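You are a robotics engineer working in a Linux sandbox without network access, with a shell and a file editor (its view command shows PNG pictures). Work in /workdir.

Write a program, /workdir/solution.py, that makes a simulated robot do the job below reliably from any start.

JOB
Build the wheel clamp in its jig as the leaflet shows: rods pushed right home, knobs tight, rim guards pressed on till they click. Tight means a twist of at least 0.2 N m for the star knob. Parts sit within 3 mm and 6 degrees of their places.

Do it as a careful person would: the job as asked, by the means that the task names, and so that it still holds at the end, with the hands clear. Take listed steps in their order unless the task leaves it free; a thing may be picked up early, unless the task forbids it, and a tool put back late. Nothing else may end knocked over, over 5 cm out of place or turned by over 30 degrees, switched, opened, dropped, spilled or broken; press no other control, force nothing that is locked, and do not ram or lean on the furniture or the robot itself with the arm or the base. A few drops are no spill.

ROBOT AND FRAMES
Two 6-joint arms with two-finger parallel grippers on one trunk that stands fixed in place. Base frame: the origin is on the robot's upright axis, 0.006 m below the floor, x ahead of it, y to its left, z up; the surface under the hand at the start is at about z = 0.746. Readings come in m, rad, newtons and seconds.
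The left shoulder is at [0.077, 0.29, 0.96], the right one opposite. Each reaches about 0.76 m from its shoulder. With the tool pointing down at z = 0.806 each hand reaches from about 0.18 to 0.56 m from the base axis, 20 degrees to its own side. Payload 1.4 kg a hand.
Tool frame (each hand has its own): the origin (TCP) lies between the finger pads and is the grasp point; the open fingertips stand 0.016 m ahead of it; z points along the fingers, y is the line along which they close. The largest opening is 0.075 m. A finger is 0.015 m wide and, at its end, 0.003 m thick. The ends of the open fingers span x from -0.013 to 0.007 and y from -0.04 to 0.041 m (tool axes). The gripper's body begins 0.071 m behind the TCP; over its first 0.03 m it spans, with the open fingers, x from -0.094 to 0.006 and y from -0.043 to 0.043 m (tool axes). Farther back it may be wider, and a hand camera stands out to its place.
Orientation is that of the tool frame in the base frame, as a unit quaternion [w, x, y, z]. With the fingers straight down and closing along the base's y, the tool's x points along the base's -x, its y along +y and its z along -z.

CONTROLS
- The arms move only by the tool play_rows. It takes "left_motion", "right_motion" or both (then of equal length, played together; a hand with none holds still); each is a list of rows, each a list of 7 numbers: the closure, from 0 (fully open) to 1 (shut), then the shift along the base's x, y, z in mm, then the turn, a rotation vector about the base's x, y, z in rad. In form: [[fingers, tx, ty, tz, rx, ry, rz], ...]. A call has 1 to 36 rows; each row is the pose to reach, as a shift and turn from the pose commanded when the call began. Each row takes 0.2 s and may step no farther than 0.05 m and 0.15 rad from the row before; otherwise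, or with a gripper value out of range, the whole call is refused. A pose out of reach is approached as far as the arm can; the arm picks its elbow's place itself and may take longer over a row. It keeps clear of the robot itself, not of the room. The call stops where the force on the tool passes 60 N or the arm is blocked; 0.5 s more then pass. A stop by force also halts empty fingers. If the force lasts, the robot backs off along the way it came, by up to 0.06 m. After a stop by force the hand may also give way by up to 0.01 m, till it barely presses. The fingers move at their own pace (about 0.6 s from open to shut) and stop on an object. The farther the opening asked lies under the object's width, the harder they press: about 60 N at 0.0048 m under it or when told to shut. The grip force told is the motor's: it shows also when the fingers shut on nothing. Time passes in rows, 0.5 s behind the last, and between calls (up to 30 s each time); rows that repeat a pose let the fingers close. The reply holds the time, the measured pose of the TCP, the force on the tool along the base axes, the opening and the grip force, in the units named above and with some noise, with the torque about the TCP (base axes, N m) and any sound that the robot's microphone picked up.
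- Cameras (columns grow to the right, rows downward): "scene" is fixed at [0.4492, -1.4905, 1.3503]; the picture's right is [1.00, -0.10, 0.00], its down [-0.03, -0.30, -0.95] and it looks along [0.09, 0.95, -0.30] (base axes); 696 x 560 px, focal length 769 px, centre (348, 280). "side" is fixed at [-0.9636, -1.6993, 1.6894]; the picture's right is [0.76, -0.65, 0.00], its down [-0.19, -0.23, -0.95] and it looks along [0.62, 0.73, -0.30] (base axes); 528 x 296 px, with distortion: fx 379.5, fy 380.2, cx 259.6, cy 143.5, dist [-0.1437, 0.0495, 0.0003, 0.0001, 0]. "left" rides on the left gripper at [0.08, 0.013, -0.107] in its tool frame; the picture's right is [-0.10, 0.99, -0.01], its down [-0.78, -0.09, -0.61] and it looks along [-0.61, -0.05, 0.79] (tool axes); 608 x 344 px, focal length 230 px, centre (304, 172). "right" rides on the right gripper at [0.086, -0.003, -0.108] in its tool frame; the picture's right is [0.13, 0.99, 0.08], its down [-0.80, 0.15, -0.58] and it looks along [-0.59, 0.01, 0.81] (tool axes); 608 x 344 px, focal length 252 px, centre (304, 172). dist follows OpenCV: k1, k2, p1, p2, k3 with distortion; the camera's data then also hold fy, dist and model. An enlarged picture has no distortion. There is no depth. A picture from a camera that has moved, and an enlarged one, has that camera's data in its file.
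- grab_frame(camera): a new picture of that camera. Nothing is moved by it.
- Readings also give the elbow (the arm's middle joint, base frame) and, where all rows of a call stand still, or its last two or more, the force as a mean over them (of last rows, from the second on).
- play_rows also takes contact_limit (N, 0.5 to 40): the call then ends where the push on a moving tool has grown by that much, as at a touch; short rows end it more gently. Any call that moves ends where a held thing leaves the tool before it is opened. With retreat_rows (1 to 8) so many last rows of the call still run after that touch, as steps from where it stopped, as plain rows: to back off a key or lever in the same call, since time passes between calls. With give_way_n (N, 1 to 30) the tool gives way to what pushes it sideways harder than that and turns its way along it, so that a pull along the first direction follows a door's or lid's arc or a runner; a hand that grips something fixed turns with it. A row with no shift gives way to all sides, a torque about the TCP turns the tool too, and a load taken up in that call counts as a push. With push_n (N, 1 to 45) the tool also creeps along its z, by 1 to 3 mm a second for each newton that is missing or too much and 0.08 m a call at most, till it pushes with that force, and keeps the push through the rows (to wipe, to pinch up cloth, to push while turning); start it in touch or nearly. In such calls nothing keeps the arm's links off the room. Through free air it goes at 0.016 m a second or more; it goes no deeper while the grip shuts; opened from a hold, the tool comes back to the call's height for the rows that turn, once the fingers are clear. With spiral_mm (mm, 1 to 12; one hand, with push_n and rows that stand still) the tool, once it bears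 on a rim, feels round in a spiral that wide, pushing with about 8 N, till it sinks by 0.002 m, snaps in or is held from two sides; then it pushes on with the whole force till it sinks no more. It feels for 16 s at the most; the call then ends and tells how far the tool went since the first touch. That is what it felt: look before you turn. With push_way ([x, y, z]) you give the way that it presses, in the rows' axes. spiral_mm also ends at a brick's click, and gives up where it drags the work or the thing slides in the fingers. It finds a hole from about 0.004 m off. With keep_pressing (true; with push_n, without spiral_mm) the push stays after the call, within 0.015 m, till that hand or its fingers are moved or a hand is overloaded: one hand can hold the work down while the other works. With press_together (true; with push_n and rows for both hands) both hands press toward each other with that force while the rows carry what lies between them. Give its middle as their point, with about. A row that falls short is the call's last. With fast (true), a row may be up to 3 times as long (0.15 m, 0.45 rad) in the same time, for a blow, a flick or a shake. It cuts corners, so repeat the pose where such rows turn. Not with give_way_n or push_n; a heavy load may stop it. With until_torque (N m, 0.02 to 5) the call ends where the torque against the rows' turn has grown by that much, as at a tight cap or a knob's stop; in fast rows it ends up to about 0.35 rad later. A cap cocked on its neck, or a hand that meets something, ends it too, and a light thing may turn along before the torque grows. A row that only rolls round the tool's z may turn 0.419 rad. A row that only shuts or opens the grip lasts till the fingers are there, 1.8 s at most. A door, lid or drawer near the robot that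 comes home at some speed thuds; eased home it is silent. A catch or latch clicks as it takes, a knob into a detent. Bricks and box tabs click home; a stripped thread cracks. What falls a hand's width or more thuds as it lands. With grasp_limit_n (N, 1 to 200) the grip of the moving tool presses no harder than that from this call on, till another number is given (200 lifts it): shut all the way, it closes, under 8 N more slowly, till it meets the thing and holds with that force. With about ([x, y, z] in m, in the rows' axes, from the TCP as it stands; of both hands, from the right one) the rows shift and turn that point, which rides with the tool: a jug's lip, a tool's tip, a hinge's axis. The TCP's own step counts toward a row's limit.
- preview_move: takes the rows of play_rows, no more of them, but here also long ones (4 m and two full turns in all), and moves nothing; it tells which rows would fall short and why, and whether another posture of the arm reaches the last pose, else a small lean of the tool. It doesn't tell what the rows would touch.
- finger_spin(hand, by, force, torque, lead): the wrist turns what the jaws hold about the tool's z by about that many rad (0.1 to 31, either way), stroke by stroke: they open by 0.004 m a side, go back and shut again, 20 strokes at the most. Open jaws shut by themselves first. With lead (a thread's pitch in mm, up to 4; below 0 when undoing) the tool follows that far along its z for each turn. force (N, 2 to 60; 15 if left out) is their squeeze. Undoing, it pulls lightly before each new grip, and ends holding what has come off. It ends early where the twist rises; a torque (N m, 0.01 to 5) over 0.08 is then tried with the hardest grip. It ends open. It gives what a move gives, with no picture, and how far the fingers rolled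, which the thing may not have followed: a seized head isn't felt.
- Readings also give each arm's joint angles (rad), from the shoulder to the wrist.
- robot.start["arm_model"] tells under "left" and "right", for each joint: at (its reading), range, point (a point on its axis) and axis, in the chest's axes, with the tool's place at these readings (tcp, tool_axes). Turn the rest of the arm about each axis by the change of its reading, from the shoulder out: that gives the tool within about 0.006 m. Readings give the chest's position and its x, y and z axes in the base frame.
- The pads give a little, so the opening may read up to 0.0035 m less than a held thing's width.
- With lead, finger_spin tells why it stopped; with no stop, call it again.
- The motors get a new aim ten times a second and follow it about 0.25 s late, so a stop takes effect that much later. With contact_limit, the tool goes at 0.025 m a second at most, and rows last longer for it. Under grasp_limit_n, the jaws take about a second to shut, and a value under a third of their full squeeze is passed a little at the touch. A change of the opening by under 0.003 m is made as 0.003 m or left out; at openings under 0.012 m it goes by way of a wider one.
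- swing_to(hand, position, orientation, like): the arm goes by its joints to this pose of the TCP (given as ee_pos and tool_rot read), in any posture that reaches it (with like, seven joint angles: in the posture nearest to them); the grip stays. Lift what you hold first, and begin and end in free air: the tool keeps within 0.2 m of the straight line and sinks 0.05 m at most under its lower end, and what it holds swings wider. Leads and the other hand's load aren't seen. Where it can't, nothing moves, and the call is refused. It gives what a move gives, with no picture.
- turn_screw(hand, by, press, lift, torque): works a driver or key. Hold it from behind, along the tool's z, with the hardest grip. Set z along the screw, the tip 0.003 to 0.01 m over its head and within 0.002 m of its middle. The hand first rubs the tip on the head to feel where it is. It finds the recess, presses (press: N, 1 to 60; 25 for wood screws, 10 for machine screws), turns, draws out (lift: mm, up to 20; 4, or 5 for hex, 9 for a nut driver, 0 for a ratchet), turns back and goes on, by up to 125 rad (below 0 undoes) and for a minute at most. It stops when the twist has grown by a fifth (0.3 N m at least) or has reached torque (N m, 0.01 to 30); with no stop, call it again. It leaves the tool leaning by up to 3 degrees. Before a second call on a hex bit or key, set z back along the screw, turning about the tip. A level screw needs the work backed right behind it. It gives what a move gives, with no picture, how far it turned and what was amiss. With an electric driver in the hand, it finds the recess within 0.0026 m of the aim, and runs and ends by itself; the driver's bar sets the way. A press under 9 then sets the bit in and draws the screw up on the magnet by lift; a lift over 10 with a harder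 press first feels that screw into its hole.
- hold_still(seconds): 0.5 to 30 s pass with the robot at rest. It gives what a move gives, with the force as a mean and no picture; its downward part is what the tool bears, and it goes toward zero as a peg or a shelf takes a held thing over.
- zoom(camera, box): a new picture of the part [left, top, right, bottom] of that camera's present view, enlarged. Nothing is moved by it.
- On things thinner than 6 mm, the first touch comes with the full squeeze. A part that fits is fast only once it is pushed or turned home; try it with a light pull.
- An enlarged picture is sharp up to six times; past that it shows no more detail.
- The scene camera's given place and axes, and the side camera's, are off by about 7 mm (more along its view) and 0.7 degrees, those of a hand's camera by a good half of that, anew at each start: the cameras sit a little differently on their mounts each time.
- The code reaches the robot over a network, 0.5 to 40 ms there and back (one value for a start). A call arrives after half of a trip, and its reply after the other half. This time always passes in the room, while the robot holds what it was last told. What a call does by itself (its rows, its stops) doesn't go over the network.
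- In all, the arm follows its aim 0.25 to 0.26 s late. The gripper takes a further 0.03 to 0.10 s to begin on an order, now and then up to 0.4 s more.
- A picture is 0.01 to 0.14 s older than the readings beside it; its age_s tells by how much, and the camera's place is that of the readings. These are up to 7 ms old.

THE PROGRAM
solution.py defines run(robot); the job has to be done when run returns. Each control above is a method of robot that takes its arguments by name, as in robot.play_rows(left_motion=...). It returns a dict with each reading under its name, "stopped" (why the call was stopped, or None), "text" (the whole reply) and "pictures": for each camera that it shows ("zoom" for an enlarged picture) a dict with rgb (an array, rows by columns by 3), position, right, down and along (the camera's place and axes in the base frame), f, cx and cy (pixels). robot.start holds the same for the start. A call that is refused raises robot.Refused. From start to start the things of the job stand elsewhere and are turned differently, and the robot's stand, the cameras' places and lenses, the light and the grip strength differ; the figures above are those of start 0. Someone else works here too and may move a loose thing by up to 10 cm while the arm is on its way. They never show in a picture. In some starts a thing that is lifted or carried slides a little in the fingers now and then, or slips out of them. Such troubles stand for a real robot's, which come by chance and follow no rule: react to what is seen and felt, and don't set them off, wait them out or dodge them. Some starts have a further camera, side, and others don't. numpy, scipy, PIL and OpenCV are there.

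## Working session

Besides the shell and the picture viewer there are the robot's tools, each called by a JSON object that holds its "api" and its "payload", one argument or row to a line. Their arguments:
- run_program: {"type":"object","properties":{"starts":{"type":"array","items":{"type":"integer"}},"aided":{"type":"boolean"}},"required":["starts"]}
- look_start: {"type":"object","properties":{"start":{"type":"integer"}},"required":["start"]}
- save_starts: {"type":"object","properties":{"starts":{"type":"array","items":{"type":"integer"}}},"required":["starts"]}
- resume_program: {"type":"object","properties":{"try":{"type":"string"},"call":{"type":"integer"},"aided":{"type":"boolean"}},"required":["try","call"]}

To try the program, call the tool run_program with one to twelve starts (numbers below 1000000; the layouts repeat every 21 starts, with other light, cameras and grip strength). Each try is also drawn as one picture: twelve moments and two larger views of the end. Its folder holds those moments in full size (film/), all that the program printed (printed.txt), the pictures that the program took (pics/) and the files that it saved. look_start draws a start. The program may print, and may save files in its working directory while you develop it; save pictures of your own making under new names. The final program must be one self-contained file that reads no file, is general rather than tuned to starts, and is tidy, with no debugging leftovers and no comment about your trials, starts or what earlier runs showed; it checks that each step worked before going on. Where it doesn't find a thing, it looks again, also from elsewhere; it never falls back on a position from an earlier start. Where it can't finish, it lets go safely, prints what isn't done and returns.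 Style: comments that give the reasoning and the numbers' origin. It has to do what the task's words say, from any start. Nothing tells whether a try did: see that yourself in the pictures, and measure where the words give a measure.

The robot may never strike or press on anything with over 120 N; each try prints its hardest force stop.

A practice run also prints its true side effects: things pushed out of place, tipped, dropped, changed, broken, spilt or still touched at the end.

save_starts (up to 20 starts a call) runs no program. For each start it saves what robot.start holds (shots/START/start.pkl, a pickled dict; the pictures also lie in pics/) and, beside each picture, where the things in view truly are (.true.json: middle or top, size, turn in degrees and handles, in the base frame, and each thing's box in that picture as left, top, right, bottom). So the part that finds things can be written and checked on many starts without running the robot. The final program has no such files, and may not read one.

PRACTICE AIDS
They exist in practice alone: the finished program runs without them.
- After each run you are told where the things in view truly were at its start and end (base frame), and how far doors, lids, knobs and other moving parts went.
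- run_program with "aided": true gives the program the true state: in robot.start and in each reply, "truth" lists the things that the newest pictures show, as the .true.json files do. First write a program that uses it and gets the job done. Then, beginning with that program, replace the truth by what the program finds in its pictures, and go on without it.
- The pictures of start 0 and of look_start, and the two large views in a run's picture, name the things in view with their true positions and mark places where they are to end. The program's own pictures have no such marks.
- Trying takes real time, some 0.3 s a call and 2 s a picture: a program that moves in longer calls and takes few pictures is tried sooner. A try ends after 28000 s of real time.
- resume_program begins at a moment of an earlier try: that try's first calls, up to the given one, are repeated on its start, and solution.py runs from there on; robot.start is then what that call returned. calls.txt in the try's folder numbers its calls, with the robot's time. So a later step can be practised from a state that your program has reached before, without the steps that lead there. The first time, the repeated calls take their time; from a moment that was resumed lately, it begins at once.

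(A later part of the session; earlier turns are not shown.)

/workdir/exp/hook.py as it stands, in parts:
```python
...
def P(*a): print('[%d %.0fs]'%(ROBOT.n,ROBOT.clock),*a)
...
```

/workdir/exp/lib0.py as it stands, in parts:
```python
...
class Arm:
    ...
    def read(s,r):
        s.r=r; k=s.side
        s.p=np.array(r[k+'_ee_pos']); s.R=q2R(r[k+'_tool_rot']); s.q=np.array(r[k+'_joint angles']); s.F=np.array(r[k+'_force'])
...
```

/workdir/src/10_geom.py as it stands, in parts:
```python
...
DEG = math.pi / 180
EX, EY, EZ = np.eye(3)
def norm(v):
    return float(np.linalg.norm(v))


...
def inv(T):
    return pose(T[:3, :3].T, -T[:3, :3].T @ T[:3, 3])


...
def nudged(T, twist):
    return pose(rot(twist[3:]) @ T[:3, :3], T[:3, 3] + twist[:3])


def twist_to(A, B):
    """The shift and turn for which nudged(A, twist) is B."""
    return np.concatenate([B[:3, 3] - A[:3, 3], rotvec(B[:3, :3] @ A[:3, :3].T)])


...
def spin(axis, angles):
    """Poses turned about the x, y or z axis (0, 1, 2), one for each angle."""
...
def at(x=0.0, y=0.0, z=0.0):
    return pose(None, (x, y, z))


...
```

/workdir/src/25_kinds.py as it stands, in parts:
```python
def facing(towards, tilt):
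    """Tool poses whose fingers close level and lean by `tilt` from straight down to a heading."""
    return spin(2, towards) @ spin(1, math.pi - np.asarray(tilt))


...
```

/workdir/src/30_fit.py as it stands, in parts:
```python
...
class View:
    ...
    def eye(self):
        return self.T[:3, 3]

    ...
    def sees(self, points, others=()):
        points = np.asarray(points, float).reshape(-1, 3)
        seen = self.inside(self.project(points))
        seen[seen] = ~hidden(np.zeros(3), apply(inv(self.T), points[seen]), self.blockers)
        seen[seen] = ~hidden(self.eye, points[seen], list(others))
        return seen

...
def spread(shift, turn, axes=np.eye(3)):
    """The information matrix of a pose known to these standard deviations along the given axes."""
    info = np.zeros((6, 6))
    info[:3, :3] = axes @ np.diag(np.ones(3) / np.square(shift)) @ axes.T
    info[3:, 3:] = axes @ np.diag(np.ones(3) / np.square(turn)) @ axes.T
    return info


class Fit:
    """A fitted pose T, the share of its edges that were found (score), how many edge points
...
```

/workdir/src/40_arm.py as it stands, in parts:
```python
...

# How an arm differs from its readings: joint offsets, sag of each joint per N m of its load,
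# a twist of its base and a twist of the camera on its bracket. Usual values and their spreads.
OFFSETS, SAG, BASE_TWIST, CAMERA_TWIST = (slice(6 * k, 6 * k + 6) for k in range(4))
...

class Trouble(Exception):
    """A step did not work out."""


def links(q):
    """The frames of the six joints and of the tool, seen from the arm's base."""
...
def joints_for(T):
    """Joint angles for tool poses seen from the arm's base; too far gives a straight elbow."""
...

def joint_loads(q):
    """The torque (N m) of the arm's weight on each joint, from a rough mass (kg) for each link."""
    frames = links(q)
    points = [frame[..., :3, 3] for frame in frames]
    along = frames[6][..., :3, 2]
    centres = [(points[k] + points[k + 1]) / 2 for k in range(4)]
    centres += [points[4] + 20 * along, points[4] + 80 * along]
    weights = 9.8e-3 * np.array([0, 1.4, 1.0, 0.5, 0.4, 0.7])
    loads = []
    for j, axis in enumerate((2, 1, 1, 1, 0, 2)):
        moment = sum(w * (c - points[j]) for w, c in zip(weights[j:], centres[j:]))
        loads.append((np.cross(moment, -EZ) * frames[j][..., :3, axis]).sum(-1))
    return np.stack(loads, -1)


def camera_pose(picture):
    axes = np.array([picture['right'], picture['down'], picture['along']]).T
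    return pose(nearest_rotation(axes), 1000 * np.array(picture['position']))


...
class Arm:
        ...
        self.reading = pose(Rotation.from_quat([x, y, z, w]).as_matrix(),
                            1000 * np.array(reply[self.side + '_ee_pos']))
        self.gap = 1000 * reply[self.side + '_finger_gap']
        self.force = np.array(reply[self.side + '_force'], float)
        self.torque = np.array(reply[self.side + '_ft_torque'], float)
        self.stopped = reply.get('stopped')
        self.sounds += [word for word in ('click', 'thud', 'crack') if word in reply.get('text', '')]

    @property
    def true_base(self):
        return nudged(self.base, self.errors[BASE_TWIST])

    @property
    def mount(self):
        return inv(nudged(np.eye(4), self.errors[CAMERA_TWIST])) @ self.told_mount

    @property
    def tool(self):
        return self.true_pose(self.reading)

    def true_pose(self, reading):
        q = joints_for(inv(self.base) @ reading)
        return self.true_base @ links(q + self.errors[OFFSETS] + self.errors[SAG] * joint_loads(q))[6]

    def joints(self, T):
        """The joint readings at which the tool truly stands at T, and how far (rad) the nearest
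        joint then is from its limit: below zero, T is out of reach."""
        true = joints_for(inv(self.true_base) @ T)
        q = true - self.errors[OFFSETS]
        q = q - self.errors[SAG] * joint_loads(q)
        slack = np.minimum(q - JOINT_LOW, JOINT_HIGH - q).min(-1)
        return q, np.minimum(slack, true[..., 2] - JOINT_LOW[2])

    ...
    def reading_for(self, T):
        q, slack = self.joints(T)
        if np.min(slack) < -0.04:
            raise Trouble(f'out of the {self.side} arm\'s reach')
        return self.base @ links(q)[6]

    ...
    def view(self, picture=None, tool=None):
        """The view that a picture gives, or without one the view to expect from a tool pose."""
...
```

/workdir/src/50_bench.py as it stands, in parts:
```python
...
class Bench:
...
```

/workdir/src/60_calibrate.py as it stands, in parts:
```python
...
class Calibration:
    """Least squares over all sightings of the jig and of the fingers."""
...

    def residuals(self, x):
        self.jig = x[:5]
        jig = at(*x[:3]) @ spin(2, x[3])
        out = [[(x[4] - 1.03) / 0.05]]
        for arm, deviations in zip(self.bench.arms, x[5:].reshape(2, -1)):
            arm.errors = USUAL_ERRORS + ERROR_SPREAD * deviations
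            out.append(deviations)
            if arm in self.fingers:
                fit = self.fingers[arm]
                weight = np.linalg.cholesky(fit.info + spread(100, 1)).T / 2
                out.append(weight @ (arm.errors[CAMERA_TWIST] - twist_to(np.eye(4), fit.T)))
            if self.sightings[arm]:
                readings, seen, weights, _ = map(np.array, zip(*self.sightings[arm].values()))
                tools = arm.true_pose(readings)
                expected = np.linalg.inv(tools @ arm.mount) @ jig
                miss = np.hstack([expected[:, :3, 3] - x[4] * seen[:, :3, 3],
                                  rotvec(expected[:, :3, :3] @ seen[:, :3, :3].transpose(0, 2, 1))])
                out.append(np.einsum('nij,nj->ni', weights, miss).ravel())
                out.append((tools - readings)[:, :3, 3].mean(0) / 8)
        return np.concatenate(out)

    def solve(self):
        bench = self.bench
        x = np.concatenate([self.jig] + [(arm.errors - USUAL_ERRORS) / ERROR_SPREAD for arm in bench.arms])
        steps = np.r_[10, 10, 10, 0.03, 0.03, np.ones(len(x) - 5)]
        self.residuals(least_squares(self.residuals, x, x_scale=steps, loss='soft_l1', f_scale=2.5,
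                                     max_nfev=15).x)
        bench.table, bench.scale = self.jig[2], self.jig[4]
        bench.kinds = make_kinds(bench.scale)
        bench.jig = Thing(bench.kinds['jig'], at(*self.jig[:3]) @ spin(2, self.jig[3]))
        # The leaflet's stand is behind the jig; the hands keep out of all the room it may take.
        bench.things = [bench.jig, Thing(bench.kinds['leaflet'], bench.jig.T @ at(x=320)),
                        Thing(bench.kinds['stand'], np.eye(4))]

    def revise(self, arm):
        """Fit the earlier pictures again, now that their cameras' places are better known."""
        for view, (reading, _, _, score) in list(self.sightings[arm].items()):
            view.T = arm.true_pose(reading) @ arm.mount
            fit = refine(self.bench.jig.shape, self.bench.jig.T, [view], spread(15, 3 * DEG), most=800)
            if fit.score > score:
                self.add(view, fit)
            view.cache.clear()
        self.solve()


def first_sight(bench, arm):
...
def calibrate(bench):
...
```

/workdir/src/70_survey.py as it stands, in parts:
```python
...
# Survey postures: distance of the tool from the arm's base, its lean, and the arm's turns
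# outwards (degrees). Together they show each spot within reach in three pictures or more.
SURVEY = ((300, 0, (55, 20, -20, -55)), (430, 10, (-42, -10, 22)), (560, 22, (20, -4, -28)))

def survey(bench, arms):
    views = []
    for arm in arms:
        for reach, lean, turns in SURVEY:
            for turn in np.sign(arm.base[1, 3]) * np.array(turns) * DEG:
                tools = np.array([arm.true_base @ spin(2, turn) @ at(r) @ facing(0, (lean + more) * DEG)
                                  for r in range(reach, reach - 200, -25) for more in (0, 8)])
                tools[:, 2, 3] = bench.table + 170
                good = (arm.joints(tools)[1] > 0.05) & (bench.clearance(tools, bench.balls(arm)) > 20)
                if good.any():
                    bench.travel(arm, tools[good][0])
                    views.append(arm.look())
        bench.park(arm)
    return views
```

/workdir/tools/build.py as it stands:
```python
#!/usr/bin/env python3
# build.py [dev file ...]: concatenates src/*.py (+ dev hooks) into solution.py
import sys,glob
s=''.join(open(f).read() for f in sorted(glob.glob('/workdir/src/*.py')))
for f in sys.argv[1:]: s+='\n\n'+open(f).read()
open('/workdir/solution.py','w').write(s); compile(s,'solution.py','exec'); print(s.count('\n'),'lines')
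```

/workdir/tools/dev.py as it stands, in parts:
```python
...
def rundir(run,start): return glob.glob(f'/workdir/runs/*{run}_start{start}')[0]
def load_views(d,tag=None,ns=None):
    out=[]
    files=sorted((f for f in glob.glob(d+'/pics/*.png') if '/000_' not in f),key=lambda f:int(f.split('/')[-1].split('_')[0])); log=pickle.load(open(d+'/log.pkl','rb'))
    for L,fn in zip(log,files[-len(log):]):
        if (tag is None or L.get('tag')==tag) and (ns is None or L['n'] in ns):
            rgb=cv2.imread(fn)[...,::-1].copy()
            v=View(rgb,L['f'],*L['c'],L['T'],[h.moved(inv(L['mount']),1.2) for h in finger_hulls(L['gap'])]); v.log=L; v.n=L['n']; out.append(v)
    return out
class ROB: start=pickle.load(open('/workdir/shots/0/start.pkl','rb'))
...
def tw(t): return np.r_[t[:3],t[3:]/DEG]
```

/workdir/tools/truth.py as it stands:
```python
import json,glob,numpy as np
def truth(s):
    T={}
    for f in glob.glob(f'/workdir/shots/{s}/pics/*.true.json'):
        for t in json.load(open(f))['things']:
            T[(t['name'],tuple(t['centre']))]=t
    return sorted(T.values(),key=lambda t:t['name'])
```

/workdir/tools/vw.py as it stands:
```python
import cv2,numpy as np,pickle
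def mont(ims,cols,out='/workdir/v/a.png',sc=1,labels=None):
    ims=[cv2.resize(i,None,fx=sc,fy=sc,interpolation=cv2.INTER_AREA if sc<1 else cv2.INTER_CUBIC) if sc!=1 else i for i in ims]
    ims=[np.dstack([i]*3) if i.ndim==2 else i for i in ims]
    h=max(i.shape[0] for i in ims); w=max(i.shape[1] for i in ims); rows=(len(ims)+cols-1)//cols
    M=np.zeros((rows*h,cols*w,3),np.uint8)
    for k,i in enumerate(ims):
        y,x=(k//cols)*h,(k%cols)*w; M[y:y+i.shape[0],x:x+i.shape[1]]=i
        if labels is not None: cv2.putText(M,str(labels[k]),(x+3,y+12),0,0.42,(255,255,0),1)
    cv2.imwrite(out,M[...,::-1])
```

```bash
cd /workdir && python3 - <<'EOF'
import re
p='src/40_arm.py'; s=open(p).read()
a=s.index("# How an arm differs"); b=s.index("class Trouble")
s=s[:a]+'''# How an arm differs from its readings: joint offsets, sag of each joint per N m of its load, a
# twist of its whole working space and a twist of the camera on its bracket. These are the usual
# values and their spreads; the actual ones are measured at each start.
OFFSETS, SAG, SPACE_TWIST, CAMERA_TWIST = (slice(6 * k, 6 * k + 6) for k in range(4))
USUAL_ERRORS = np.r_[np.zeros(6), np.array([0, 0.03, 0.025, 0.35, 0.4, 0]) * DEG, np.zeros(12)]
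ERROR_SPREAD = np.r_[np.array([0.7, 0.7, 0.7, 4, 4, 4, 0.01, 0.02, 0.02, 0.2, 0.4, 0.01]) * DEG,
                     15, 15, 15, np.full(3, 0.6 * DEG), 5, 5, 5, np.full(3, 0.4 * DEG)]
SPACE_MIDDLE = np.array([400, 0, -100])
# The twist of the space moves no joint by more than this, so it fades as the elbow straightens.
MOST_TWIST = 0.14


'''+s[b:]
a=s.index("def joint_loads"); b=s.index("def camera_pose")
s=s[:a]+'''def joint_errors(q, errors, most_twist=MOST_TWIST):
    """By how much the joints truly stand off their readings q."""
    frames = links(q)
    points = np.stack([frame[..., :3, 3] for frame in frames], -2)
    axes = np.stack([frame[..., :3, k] for frame, k in zip(frames, (2, 1, 1, 1, 0, 2))], -2)
    # Rough weights (kN) of the links behind each joint, taken at their middles.
    weights = 9.8e-3 * np.array([[0], [1.4], [1.0], [0.5], [0.4], [0.7]])
    middles = (points[..., :6, :] + points[..., 1:, :]) / 2
    middles[..., 4:, :] = points[..., 4:6, :] + frames[6][..., None, :3, 2] * [[20], [80]]
    behind = np.triu(np.ones((6, 6)))
    moments = behind @ (weights * middles) - behind @ weights * points[..., :6, :]
    loads = (np.cross(moments, -EZ) * axes).sum(-1)
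    jacobian = np.concatenate([np.cross(axes, points[..., 6:, :] - points[..., :6, :]), axes], -1)
    twist = errors[SPACE_TWIST] + np.zeros_like(loads)
    twist[..., :3] += np.cross(twist[..., 3:], points[..., 6, :] - SPACE_MIDDLE)
    twisted = np.linalg.solve(jacobian.swapaxes(-1, -2) + 1e-6 * np.eye(6), twist[..., None])[..., 0]
    twisted /= np.maximum(np.abs(twisted).max(-1, keepdims=True) / most_twist, 1)
    return errors[OFFSETS] + errors[SAG] * loads + twisted


'''+s[b:]
s=s.replace('''    @property
    def true_base(self):
        return nudged(self.base, self.errors[BASE_TWIST])

''','')
s=s.replace("return self.true_base @ links(q + self.errors[OFFSETS] + self.errors[SAG] * joint_loads(q))[6]","return self.base @ links(q + joint_errors(q, self.errors, most_twist))[6]")
s=s.replace("def true_pose(self, reading):","def true_pose(self, reading, most_twist=MOST_TWIST):")
s=s.replace('''        true = joints_for(inv(self.true_base) @ T)
        q = true - self.errors[OFFSETS]
        q = q - self.errors[SAG] * joint_loads(q)
''','''        true = joints_for(inv(self.base) @ T)
        q = true - self.errors[OFFSETS]
        for _ in range(rounds):
            q = true - joint_errors(q, self.errors)
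''').replace("def joints(self, T):","def joints(self, T, rounds=3):")
open(p,'w').write(s)
for p in ('src/50_bench.py','src/70_survey.py'):
    s=open(p).read().replace('arm.true_base','arm.base'); open(p,'w').write(s)
p='src/60_calibrate.py'; s=open(p).read()
s=s.replace("def residuals(self, x):","def residuals(self, x, most_twist):").replace("tools = arm.true_pose(readings)","tools = arm.true_pose(readings, most_twist)")
s=s.replace("def solve(self):","def solve(self, most_twist=MOST_TWIST):")
s=s.replace("""                                     max_nfev=15).x)""","""                                     max_nfev=15, args=[most_twist]).x, most_twist)""")
s=s.replace("""            view.cache.clear()
        self.solve()""","""            view.cache.clear()
        # A large twist is easily taken for joint offsets; a lower limit on it first tells them apart.
        for share in (0.5, 0.75, 1):
            self.solve(share * MOST_TWIST)""")
open(p,'w').write(s)
EOF
cat > tools/recal.py <<'EOF'
# re-solve the stored sightings with the present model -> cal2.pkl
import sys; sys.path.insert(0,'/workdir/tools')
from dev import *
D=[rundir('011',s) for s in (1,2,3,4,8,11,13,18)]+[rundir('012',s) for s in (6,16)]
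for d in D:
    c=pickle.load(open(d+'/cal.pkl','rb')); b=Bench(ROB); C=Calibration(b); C.jig=c['jig']; t=time.time()
    for a,e,told,S in zip(b.arms,c['errors'],c['told'],c['sight']):
        a.told_mount=told; C.fingers[a]=Fit(nudged(np.eye(4),e[18:]),1,1,spread(.1,.2*DEG)); C.sightings[a]={k:(*s,1) for k,s in enumerate(S)}
    for sh in (1,.5,.75,1): C.solve(sh*MOST_TWIST)
    for a in b.arms:
        R=[]
        for r,seen,w,_ in C.sightings[a].values():
            s=seen.copy(); s[:3,3]*=b.scale; R.append(tw(twist_to(b.jig.T,a.true_pose(r)@a.mount@s)))
            assert norm(twist_to(r,a.reading_for(a.true_pose(r)))[:3])<.3
        print(d[-8:],C.jig,np.sqrt(np.mean(np.square(R),0)),'%.1f'%(time.time()-t))
    c.update(jig=C.jig,errors=[a.errors for a in b.arms]); pickle.dump(c,open(d+'/cal.pkl','wb'))
    log=pickle.load(open(d+'/log.pkl','rb'))
    for L in log:
        a=b.arms[L['side']=='left']; L['mount']=a.mount; L['T']=a.true_pose(L['reading'])@a.mount
    pickle.dump(log,open(d+'/log.pkl','wb'))
EOF
python3 tools/recal.py
cat > /tmp/h.py <<'EOF'
import sys; sys.path.insert(0,'/workdir/tools')
from dev import *
D=[rundir('011',s) for s in (1,2,3,4,8,11,13,18)]+[rundir('012',s) for s in (6,16)]
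ims=[];lab=[]
for d in D:
    for v in load_views(d,'leaflet'): ims.append(v.rgb[::-1,::-1].copy()); lab.append(d[-8:])
mont(ims,3,labels=lab)
EOF
rm -f v/a.png; python3 /tmp/h.py
```

```text
1_start1 [573.19 188.81 733.13  -0.1    1.07] [0.38 0.5  0.61 0.09 0.07 0.1 ] 2.1
1_start1 [573.19 188.81 733.13  -0.1    1.07] [0.39 0.9  0.39 0.06 0.18 0.18] 2.1
1_start2 [529.9  124.31 745.7   -0.04   1.  ] [0.77 0.72 0.18 0.06 0.17 0.12] 2.7
1_start2 [529.9  124.31 745.7   -0.04   1.  ] [0.57 0.77 0.27 0.09 0.22 0.1 ] 2.7Traceback (most recent call last):
  File "/workdir/tools/recal.py", line 14, in <module>
    assert norm(twist_to(r,a.reading_for(a.true_pose(r)))[:3])<.3
                           ~~~~~~~~~~~~~^^^^^^^^^^^^^^^^
  File "/workdir/src/40_arm.py", line 167, in reading_for
    raise Trouble(f'out of the {self.side} arm\'s reach')
dev.Trouble: out of the right arm's reach
```

View /workdir/v/a.png

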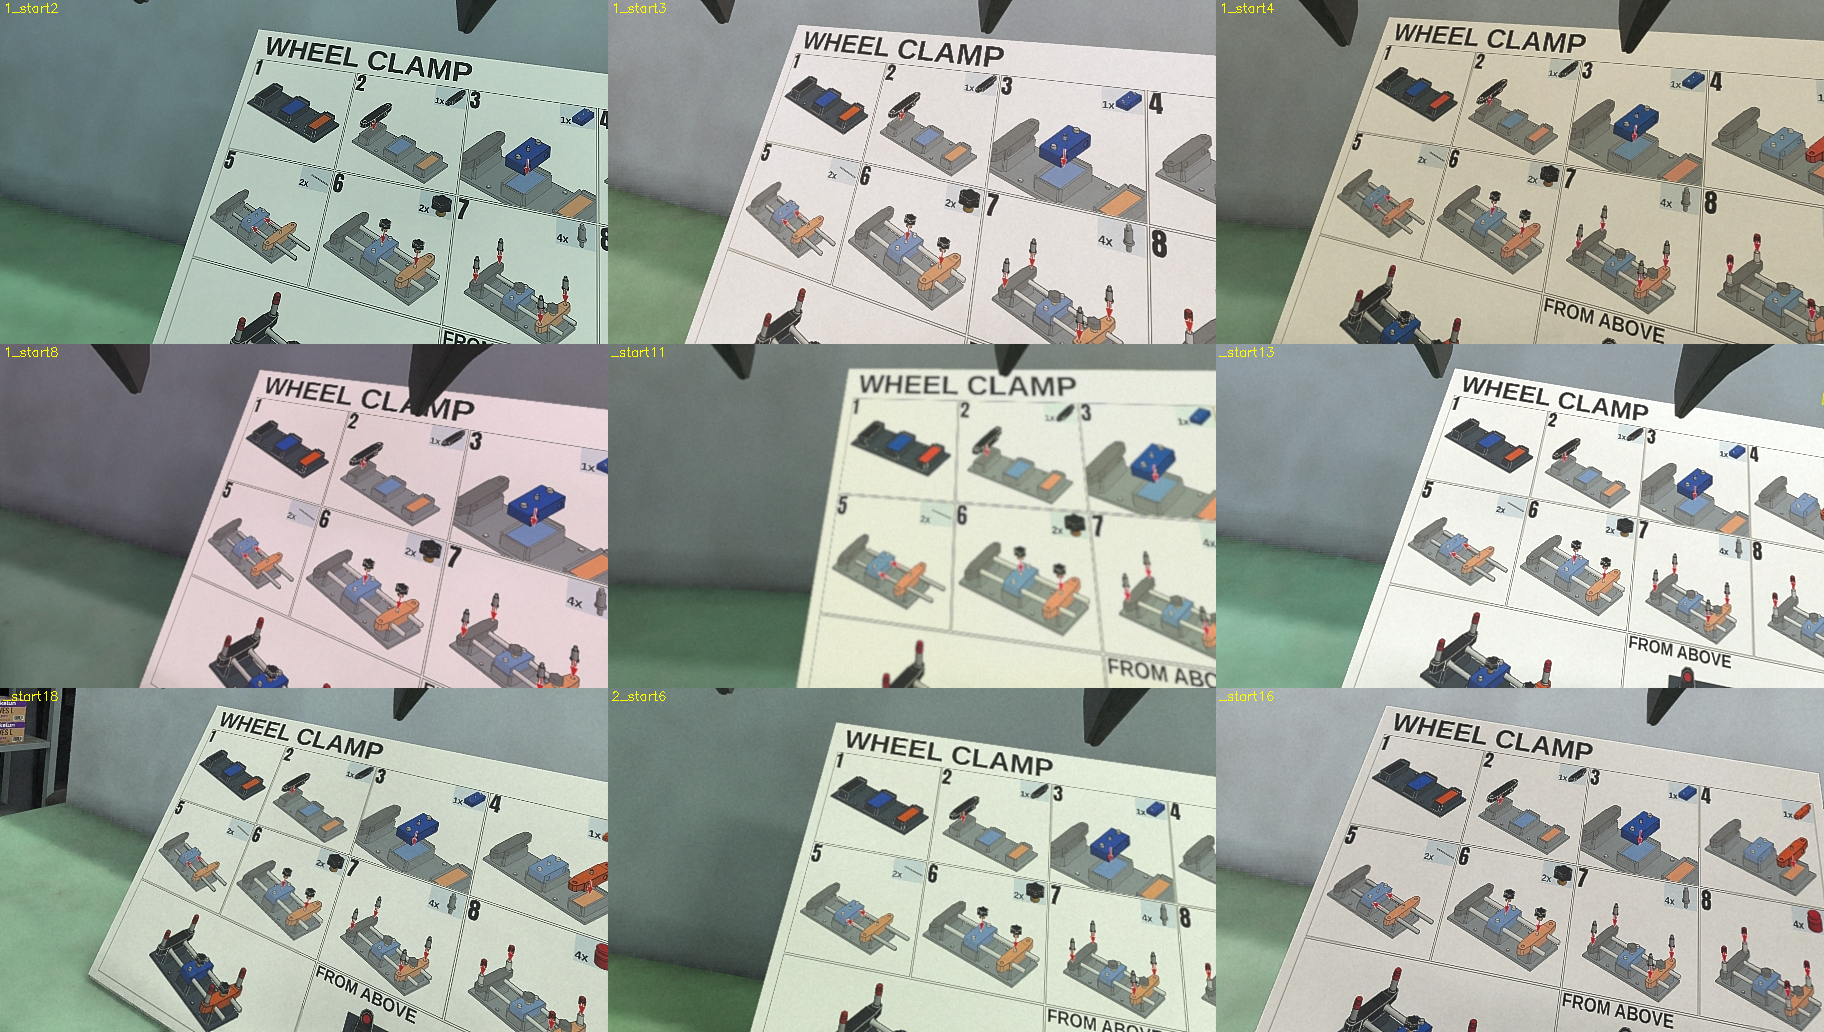

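```bash
cd /workdir && sed -i 's/return q, np.minimum(slack, true\[..., 2\] - JOINT_LOW\[2\])/return q, np.minimum(slack, 3 * (true[..., 2] - ELBOW_BEND - 0.05))/' src/40_arm.py && sed -i 's/^            assert norm.*/            pass/' tools/recal.py && python3 tools/recal.py && cat > /tmp/h.py <<'EOF'
import sys; sys.path.insert(0,'/workdir/tools')
from dev import *
from truth import truth
d=rundir(sys.argv[1],sys.argv[2]); V=load_views(d,'survey')
mont([v.rgb for v in V[:12]],3,labels=range(20))
EOF
rm -f v/a.png; python3 /tmp/h.py 011 8
```

```text
1_start1 [573.18 188.81 733.18  -0.1    1.07] [0.37 0.5  0.61 0.09 0.07 0.1 ] 2.5
1_start1 [573.18 188.81 733.18  -0.1    1.07] [0.39 0.9  0.39 0.06 0.18 0.18] 2.5
1_start2 [529.91 124.29 745.81  -0.04   1.  ] [0.76 0.72 0.18 0.06 0.17 0.12] 3.1
1_start2 [529.91 124.29 745.81  -0.04   1.  ] [0.57 0.77 0.27 0.09 0.22 0.1 ] 3.1
1_start3 [533.59  47.61 750.3   -0.06   1.04] [0.57 1.52 1.52 0.33 0.13 0.1 ] 3.2
1_start3 [533.59  47.61 750.3   -0.06   1.04] [0.7  0.93 0.4  0.16 0.17 0.14] 3.2
1_start4 [525.8   22.16 751.2    0.1    1.05] [0.64 0.63 0.61 0.07 0.27 0.11] 3.2
1_start4 [525.8   22.16 751.2    0.1    1.05] [0.47 0.52 0.78 0.46 0.22 0.2 ] 3.2
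1_start8 [487.85 119.98 738.32  -0.03   1.03] [0.73 0.91 0.55 0.11 0.38 0.43] 3.0
1_start8 [487.85 119.98 738.32  -0.03   1.03] [0.54 0.41 0.57 0.07 0.2  0.16] 3.0
_start11 [570.25 -66.69 740.66  -0.11   1.02] [0.49 0.76 0.29 0.07 0.2  0.16] 2.2
_start11 [570.25 -66.69 740.66  -0.11   1.02] [0.61 0.69 0.68 0.11 0.15 0.13] 2.2
_start13 [432.75  56.69 739.66  -0.02   1.  ] [0.19 0.46 0.74 0.08 0.1  0.07] 1.8
_start13 [432.75  56.69 739.66  -0.02   1.  ] [0.33 0.3  0.51 0.07 0.27 0.12] 1.8
_start18 [506.14 210.21 736.79   0.1    1.03] [0.81 0.53 0.61 0.08 0.13 0.11] 2.6
_start18 [506.14 210.21 736.79   0.1    1.03] [0.76 0.73 0.66 0.13 0.23 0.13] 2.6
2_start6 [612.91 109.17 740.53   0.01   1.02] [0.64 0.96 0.54 0.08 0.24 0.14] 3.1
2_start6 [612.91 109.17 740.53   0.01   1.02] [0.58 0.97 0.42 0.09 0.07 0.16] 3.1
_start16 [513.26 -58.6  727.44  -0.08   1.  ] [0.44 0.86 0.34 0.09 0.17 0.12] 2.7
_start16 [513.26 -58.6  727.44  -0.08   1.  ] [0.92 0.67 0.42 0.1  0.16 0.09] 2.7
```

View /workdir/v/a.png

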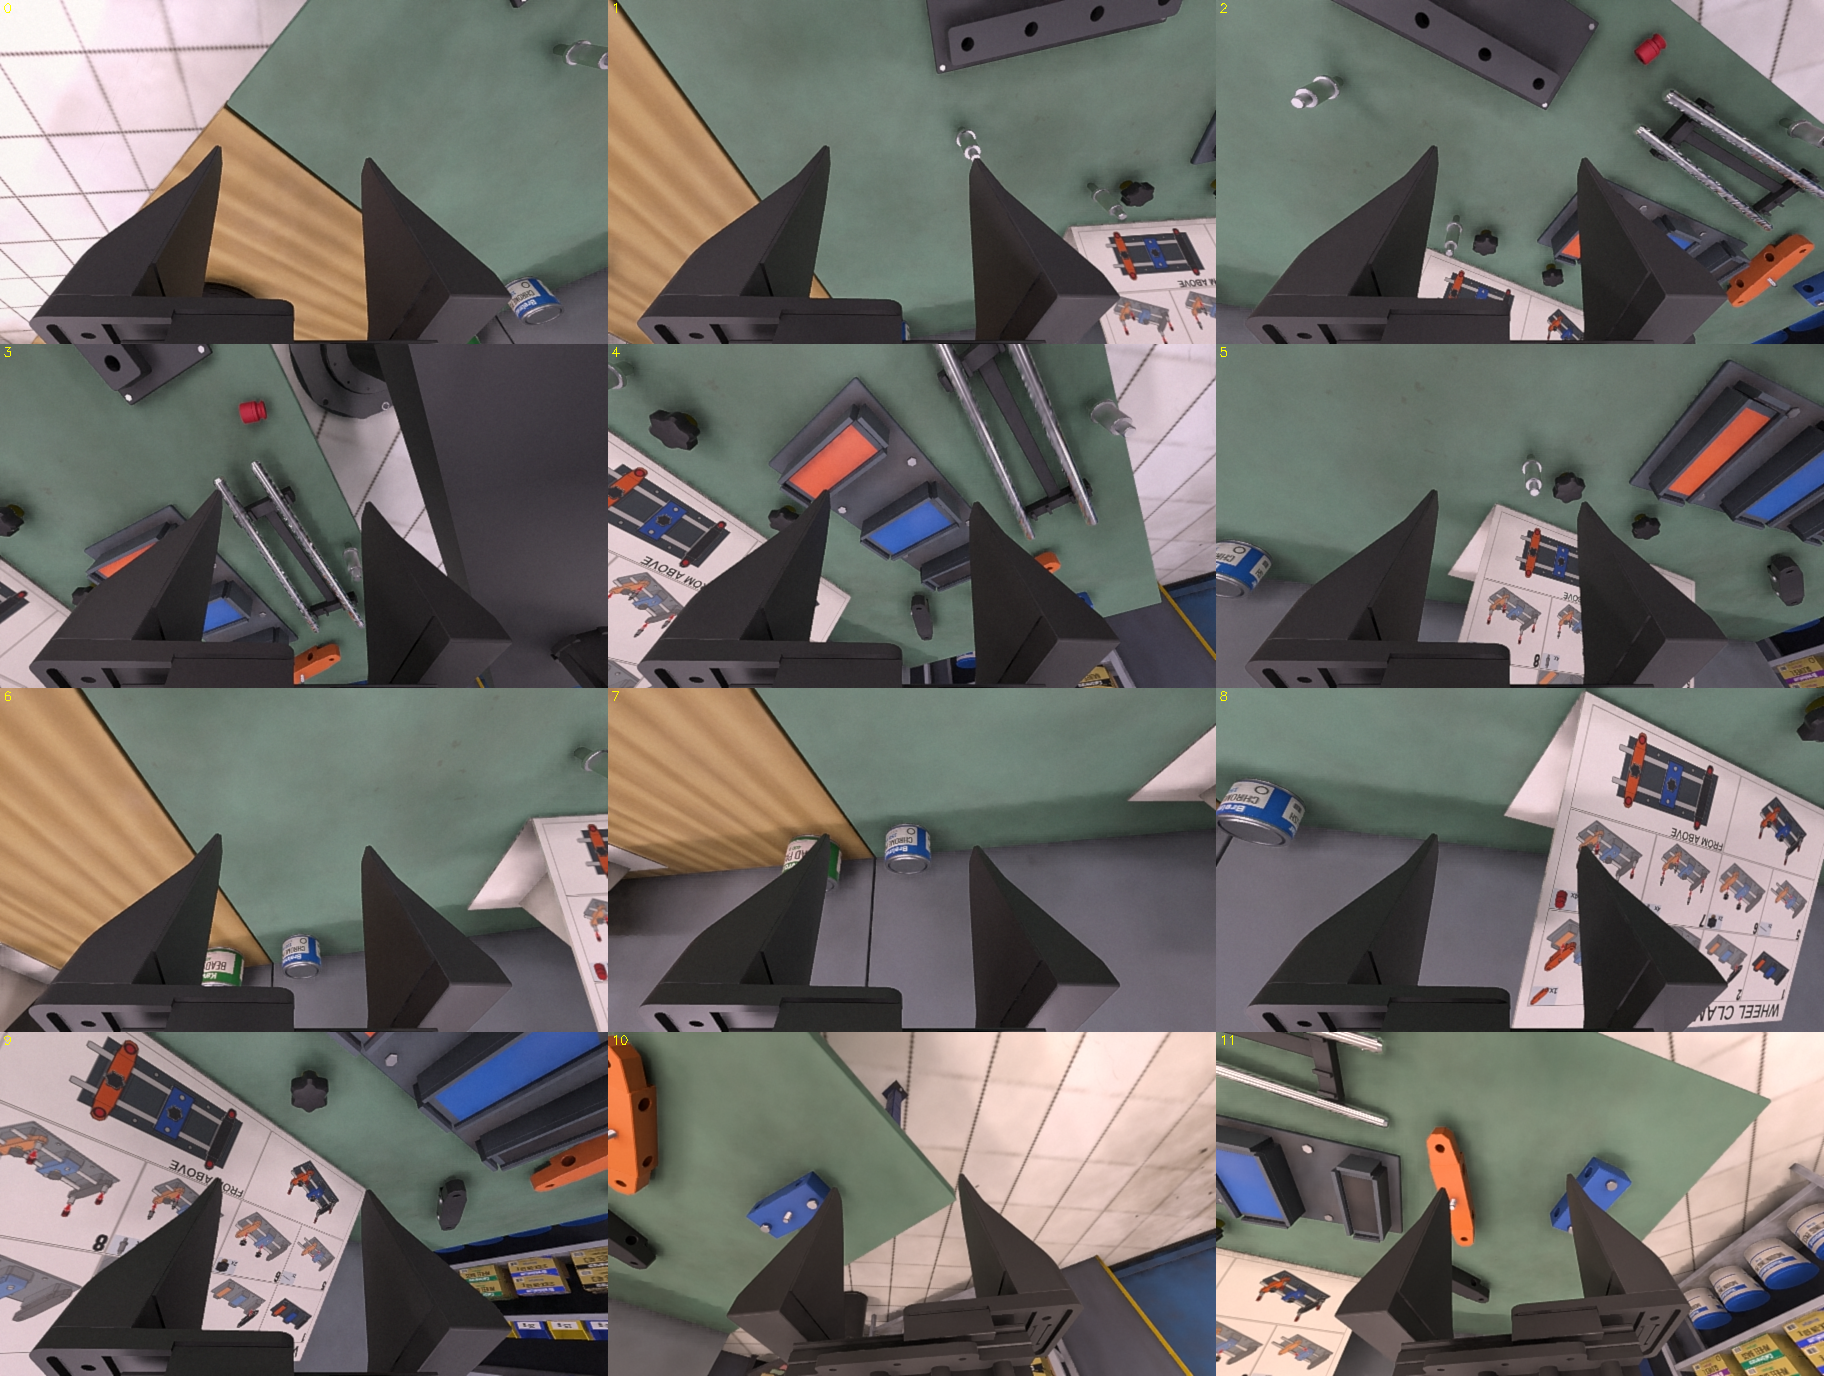

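```bash
cd /workdir && cat > /tmp/cov.py <<'EOF'
import sys; sys.path.insert(0,'/workdir/tools')
from dev import *
from truth import truth
b=Bench(ROB)
G=np.array([(x,y,b.table+10) for x in range(180,800,20) for y in range(-640,661,20)],float)
def cover(S,h=170):
    C=np.zeros(len(G)); n=0
    for a in b.arms:
        for reach,lean,turns in S:
            for t in turns:
                T=a.base@spin(2,np.sign(a.base[1,3])*t*DEG)@at(reach)@facing(0,lean*DEG); T[2,3]=b.table+h
                q,s=a.joints(T); v=a.view(tool=T); n+=1
                C+=v.sees(G)&(np.linalg.norm(G-v.eye,axis=1)<470)
            if a.side=='left': print(reach,lean,q,s)
    M=C.reshape(31,-1).astype(int)
    print(n); print('\n'.join('%3d '%(180+20*i)+''.join(str(min(c,9)) for c in r[::-1]) for i,r in list(enumerate(M))[::-2]))
cover(((200,-8,(35,0,-35)),(300,-5,(-55,-20,15,50)),(420,5,(28,3,-22,-47)),(510,15,(-30,-5,18))))
EOF
python3 /tmp/cov.py
```

```text
200 -8 [-0.61  0.06  2.05  1.17  0.   -0.  ] 0.36829395198286985
300 -5 [ 0.87  0.38  1.64  1.21  0.   -0.  ] 0.3301590544552073
420 5 [-0.82  0.7   1.11  1.23 -0.    0.  ] 0.3014519183869082
510 15 [0.31 1.02 0.52 1.32 0.   0.  ] 0.13497187221103735
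28
780 000111122222211111233322222211111102211122223322221121122221111110
740 000012222222222333555543322222322322234313333454432332222222211110
700 110124433222245555555553344344443554445544333555655544422222333200
660 122434444323355555666653454666868888866665444666655555422234444122
620 233334444434456655556656445677779899876666455555555655443344443332
580 233333333445656666555657888777778998777667574655556666674343333333
540 223333335555777787555578999998877999778999996655457777766644333333
500 322333344555666777776877999999989689999999778676677666555554333332
460 233343224466666666689888999999998667899999988798567666665543222333
420 233443334446555567787789999999997467789999988987677765556344333433
380 344444435566544566666676679999989878999998776666666644457555344443
340 444444444455554467666665579999999999988998843555566643554444445444
300 433333444444555545666666779877899999888977766666654555444444443333
260 123333334444442334444455567777767877677777555444443334444444333333
220 333333333333222224444433336667776778767663334444432222233333333332
180 222222222222222222333333335666767767775543333333322222221222222222
```

```bash
cd /workdir && python3 - <<'EOF'
p='src/70_survey.py'; s=open(p).read()
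s=s.replace("SURVEY = ((300, 0, (55, 20, -20, -55)), (430, 10, (-42, -10, 22)), (560, 22, (20, -4, -28)))","SURVEY = ((200, -8, (35, 0, -35)), (300, -5, (-55, -20, 15, 50)), (420, 5, (28, 3, -22, -47)),\n          (490, 12, (-25, 10)))").replace("in three pictures or more","in two pictures or more")
open(p,'w').write(s)
EOF
cat > exp/e6.py <<'EOF'
@dev_run
def run(robot):
    b=Bench(robot); c=calibrate(b)
    P('jig',c.jig[:3],c.jig[3]/DEG,'scale %.4f'%c.jig[4])
    for a in b.arms:
        e=a.errors; R=[]
        for r,seen,w,_ in c.sightings[a].values():
            s=seen.copy(); s[:3,3]*=b.scale; R.append(tw(twist_to(b.jig.T,a.true_pose(r)@a.mount@s)))
        P(a.side,'off',(e[OFFSETS]/DEG).round(1),'tw',tw(e[SPACE_TWIST]).round(1),'%.2f'%c.fingers[a].score,'res',len(R),np.sqrt(np.mean(np.square(R),0)))
    pickle.dump(dict(key=robot.start['left_ee_pos'],jig=c.jig,errors=[a.errors for a in b.arms],sight=[[x[:3] for x in c.sightings[a].values()] for a in b.arms],told=[a.told_mount for a in b.arms]),open('cal.pkl','wb'))
    for v in survey(b,b.arms): v.log['tag']='survey'
EOF
python3 tools/build.py exp/hook.py exp/e6.py; python3 - <<'EOF'
import sys; sys.path.insert(0,'/workdir/tools')
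from truth import truth
for s in range(20):
    T=truth(s); z=min(t['centre'][2]-t['size'][2]/2 for t in T if 'bracket' in t['name'])
    print(s,len(T),[(t['name'][-5:],round(1000*(t['centre'][2]-t['size'][2]/2-z))) for t in T if t['centre'][2]-t['size'][2]/2-z>.004])
print(T[5],T[9])
EOF
```

```text
1253 lines
0 15 [('guard', 6)]
1 15 [('guard', 8)]
2 15 [(' claw', 8), ('guard', 7), ('guard', 9), ('guard', 9)]
3 15 [('guard', 7), ('guard', 7)]
4 15 [(' claw', 8), ('guard', 6), (' knob', 8)]
5 15 [('guard', 6), ('guard', 6)]
6 15 [(' claw', 8), ('guard', 6)]
7 15 [('guard', 8)]
8 14 []
9 15 [('guard', 5)]
10 16 [('guard', 8)]
11 15 [('guard', 6), ('guard', 6)]
12 16 [('guard', 8)]
13 15 [('guard', 8), ('guard', 7)]
14 15 [(' knob', 8)]
15 15 [(' claw', 7), (' claw', 7), ('guard', 5)]
16 15 [('guard', 7), ('guard', 9)]
17 15 [('guard', 8)]
18 15 [('guard', 5), (' knob', 7)]
19 15 [('guard', 7)]
{'name': 'guide rod', 'centre': [0.29, -0.043, 0.739], 'size': [0.013, 0.013, 0.315], 'yaw': 172.0, 'tilt': 90, 'foot_top_z': [0.732, 0.745], 'box': [109, 90, 342, 108]} {'name': 'rim guard', 'centre': [0.305, -0.371, 0.749], 'size': [0.018, 0.018, 0.021], 'yaw': 58.0, 'tilt': 90, 'foot_top_z': [0.74, 0.758], 'box': [1, 142, 29, 157]}
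```

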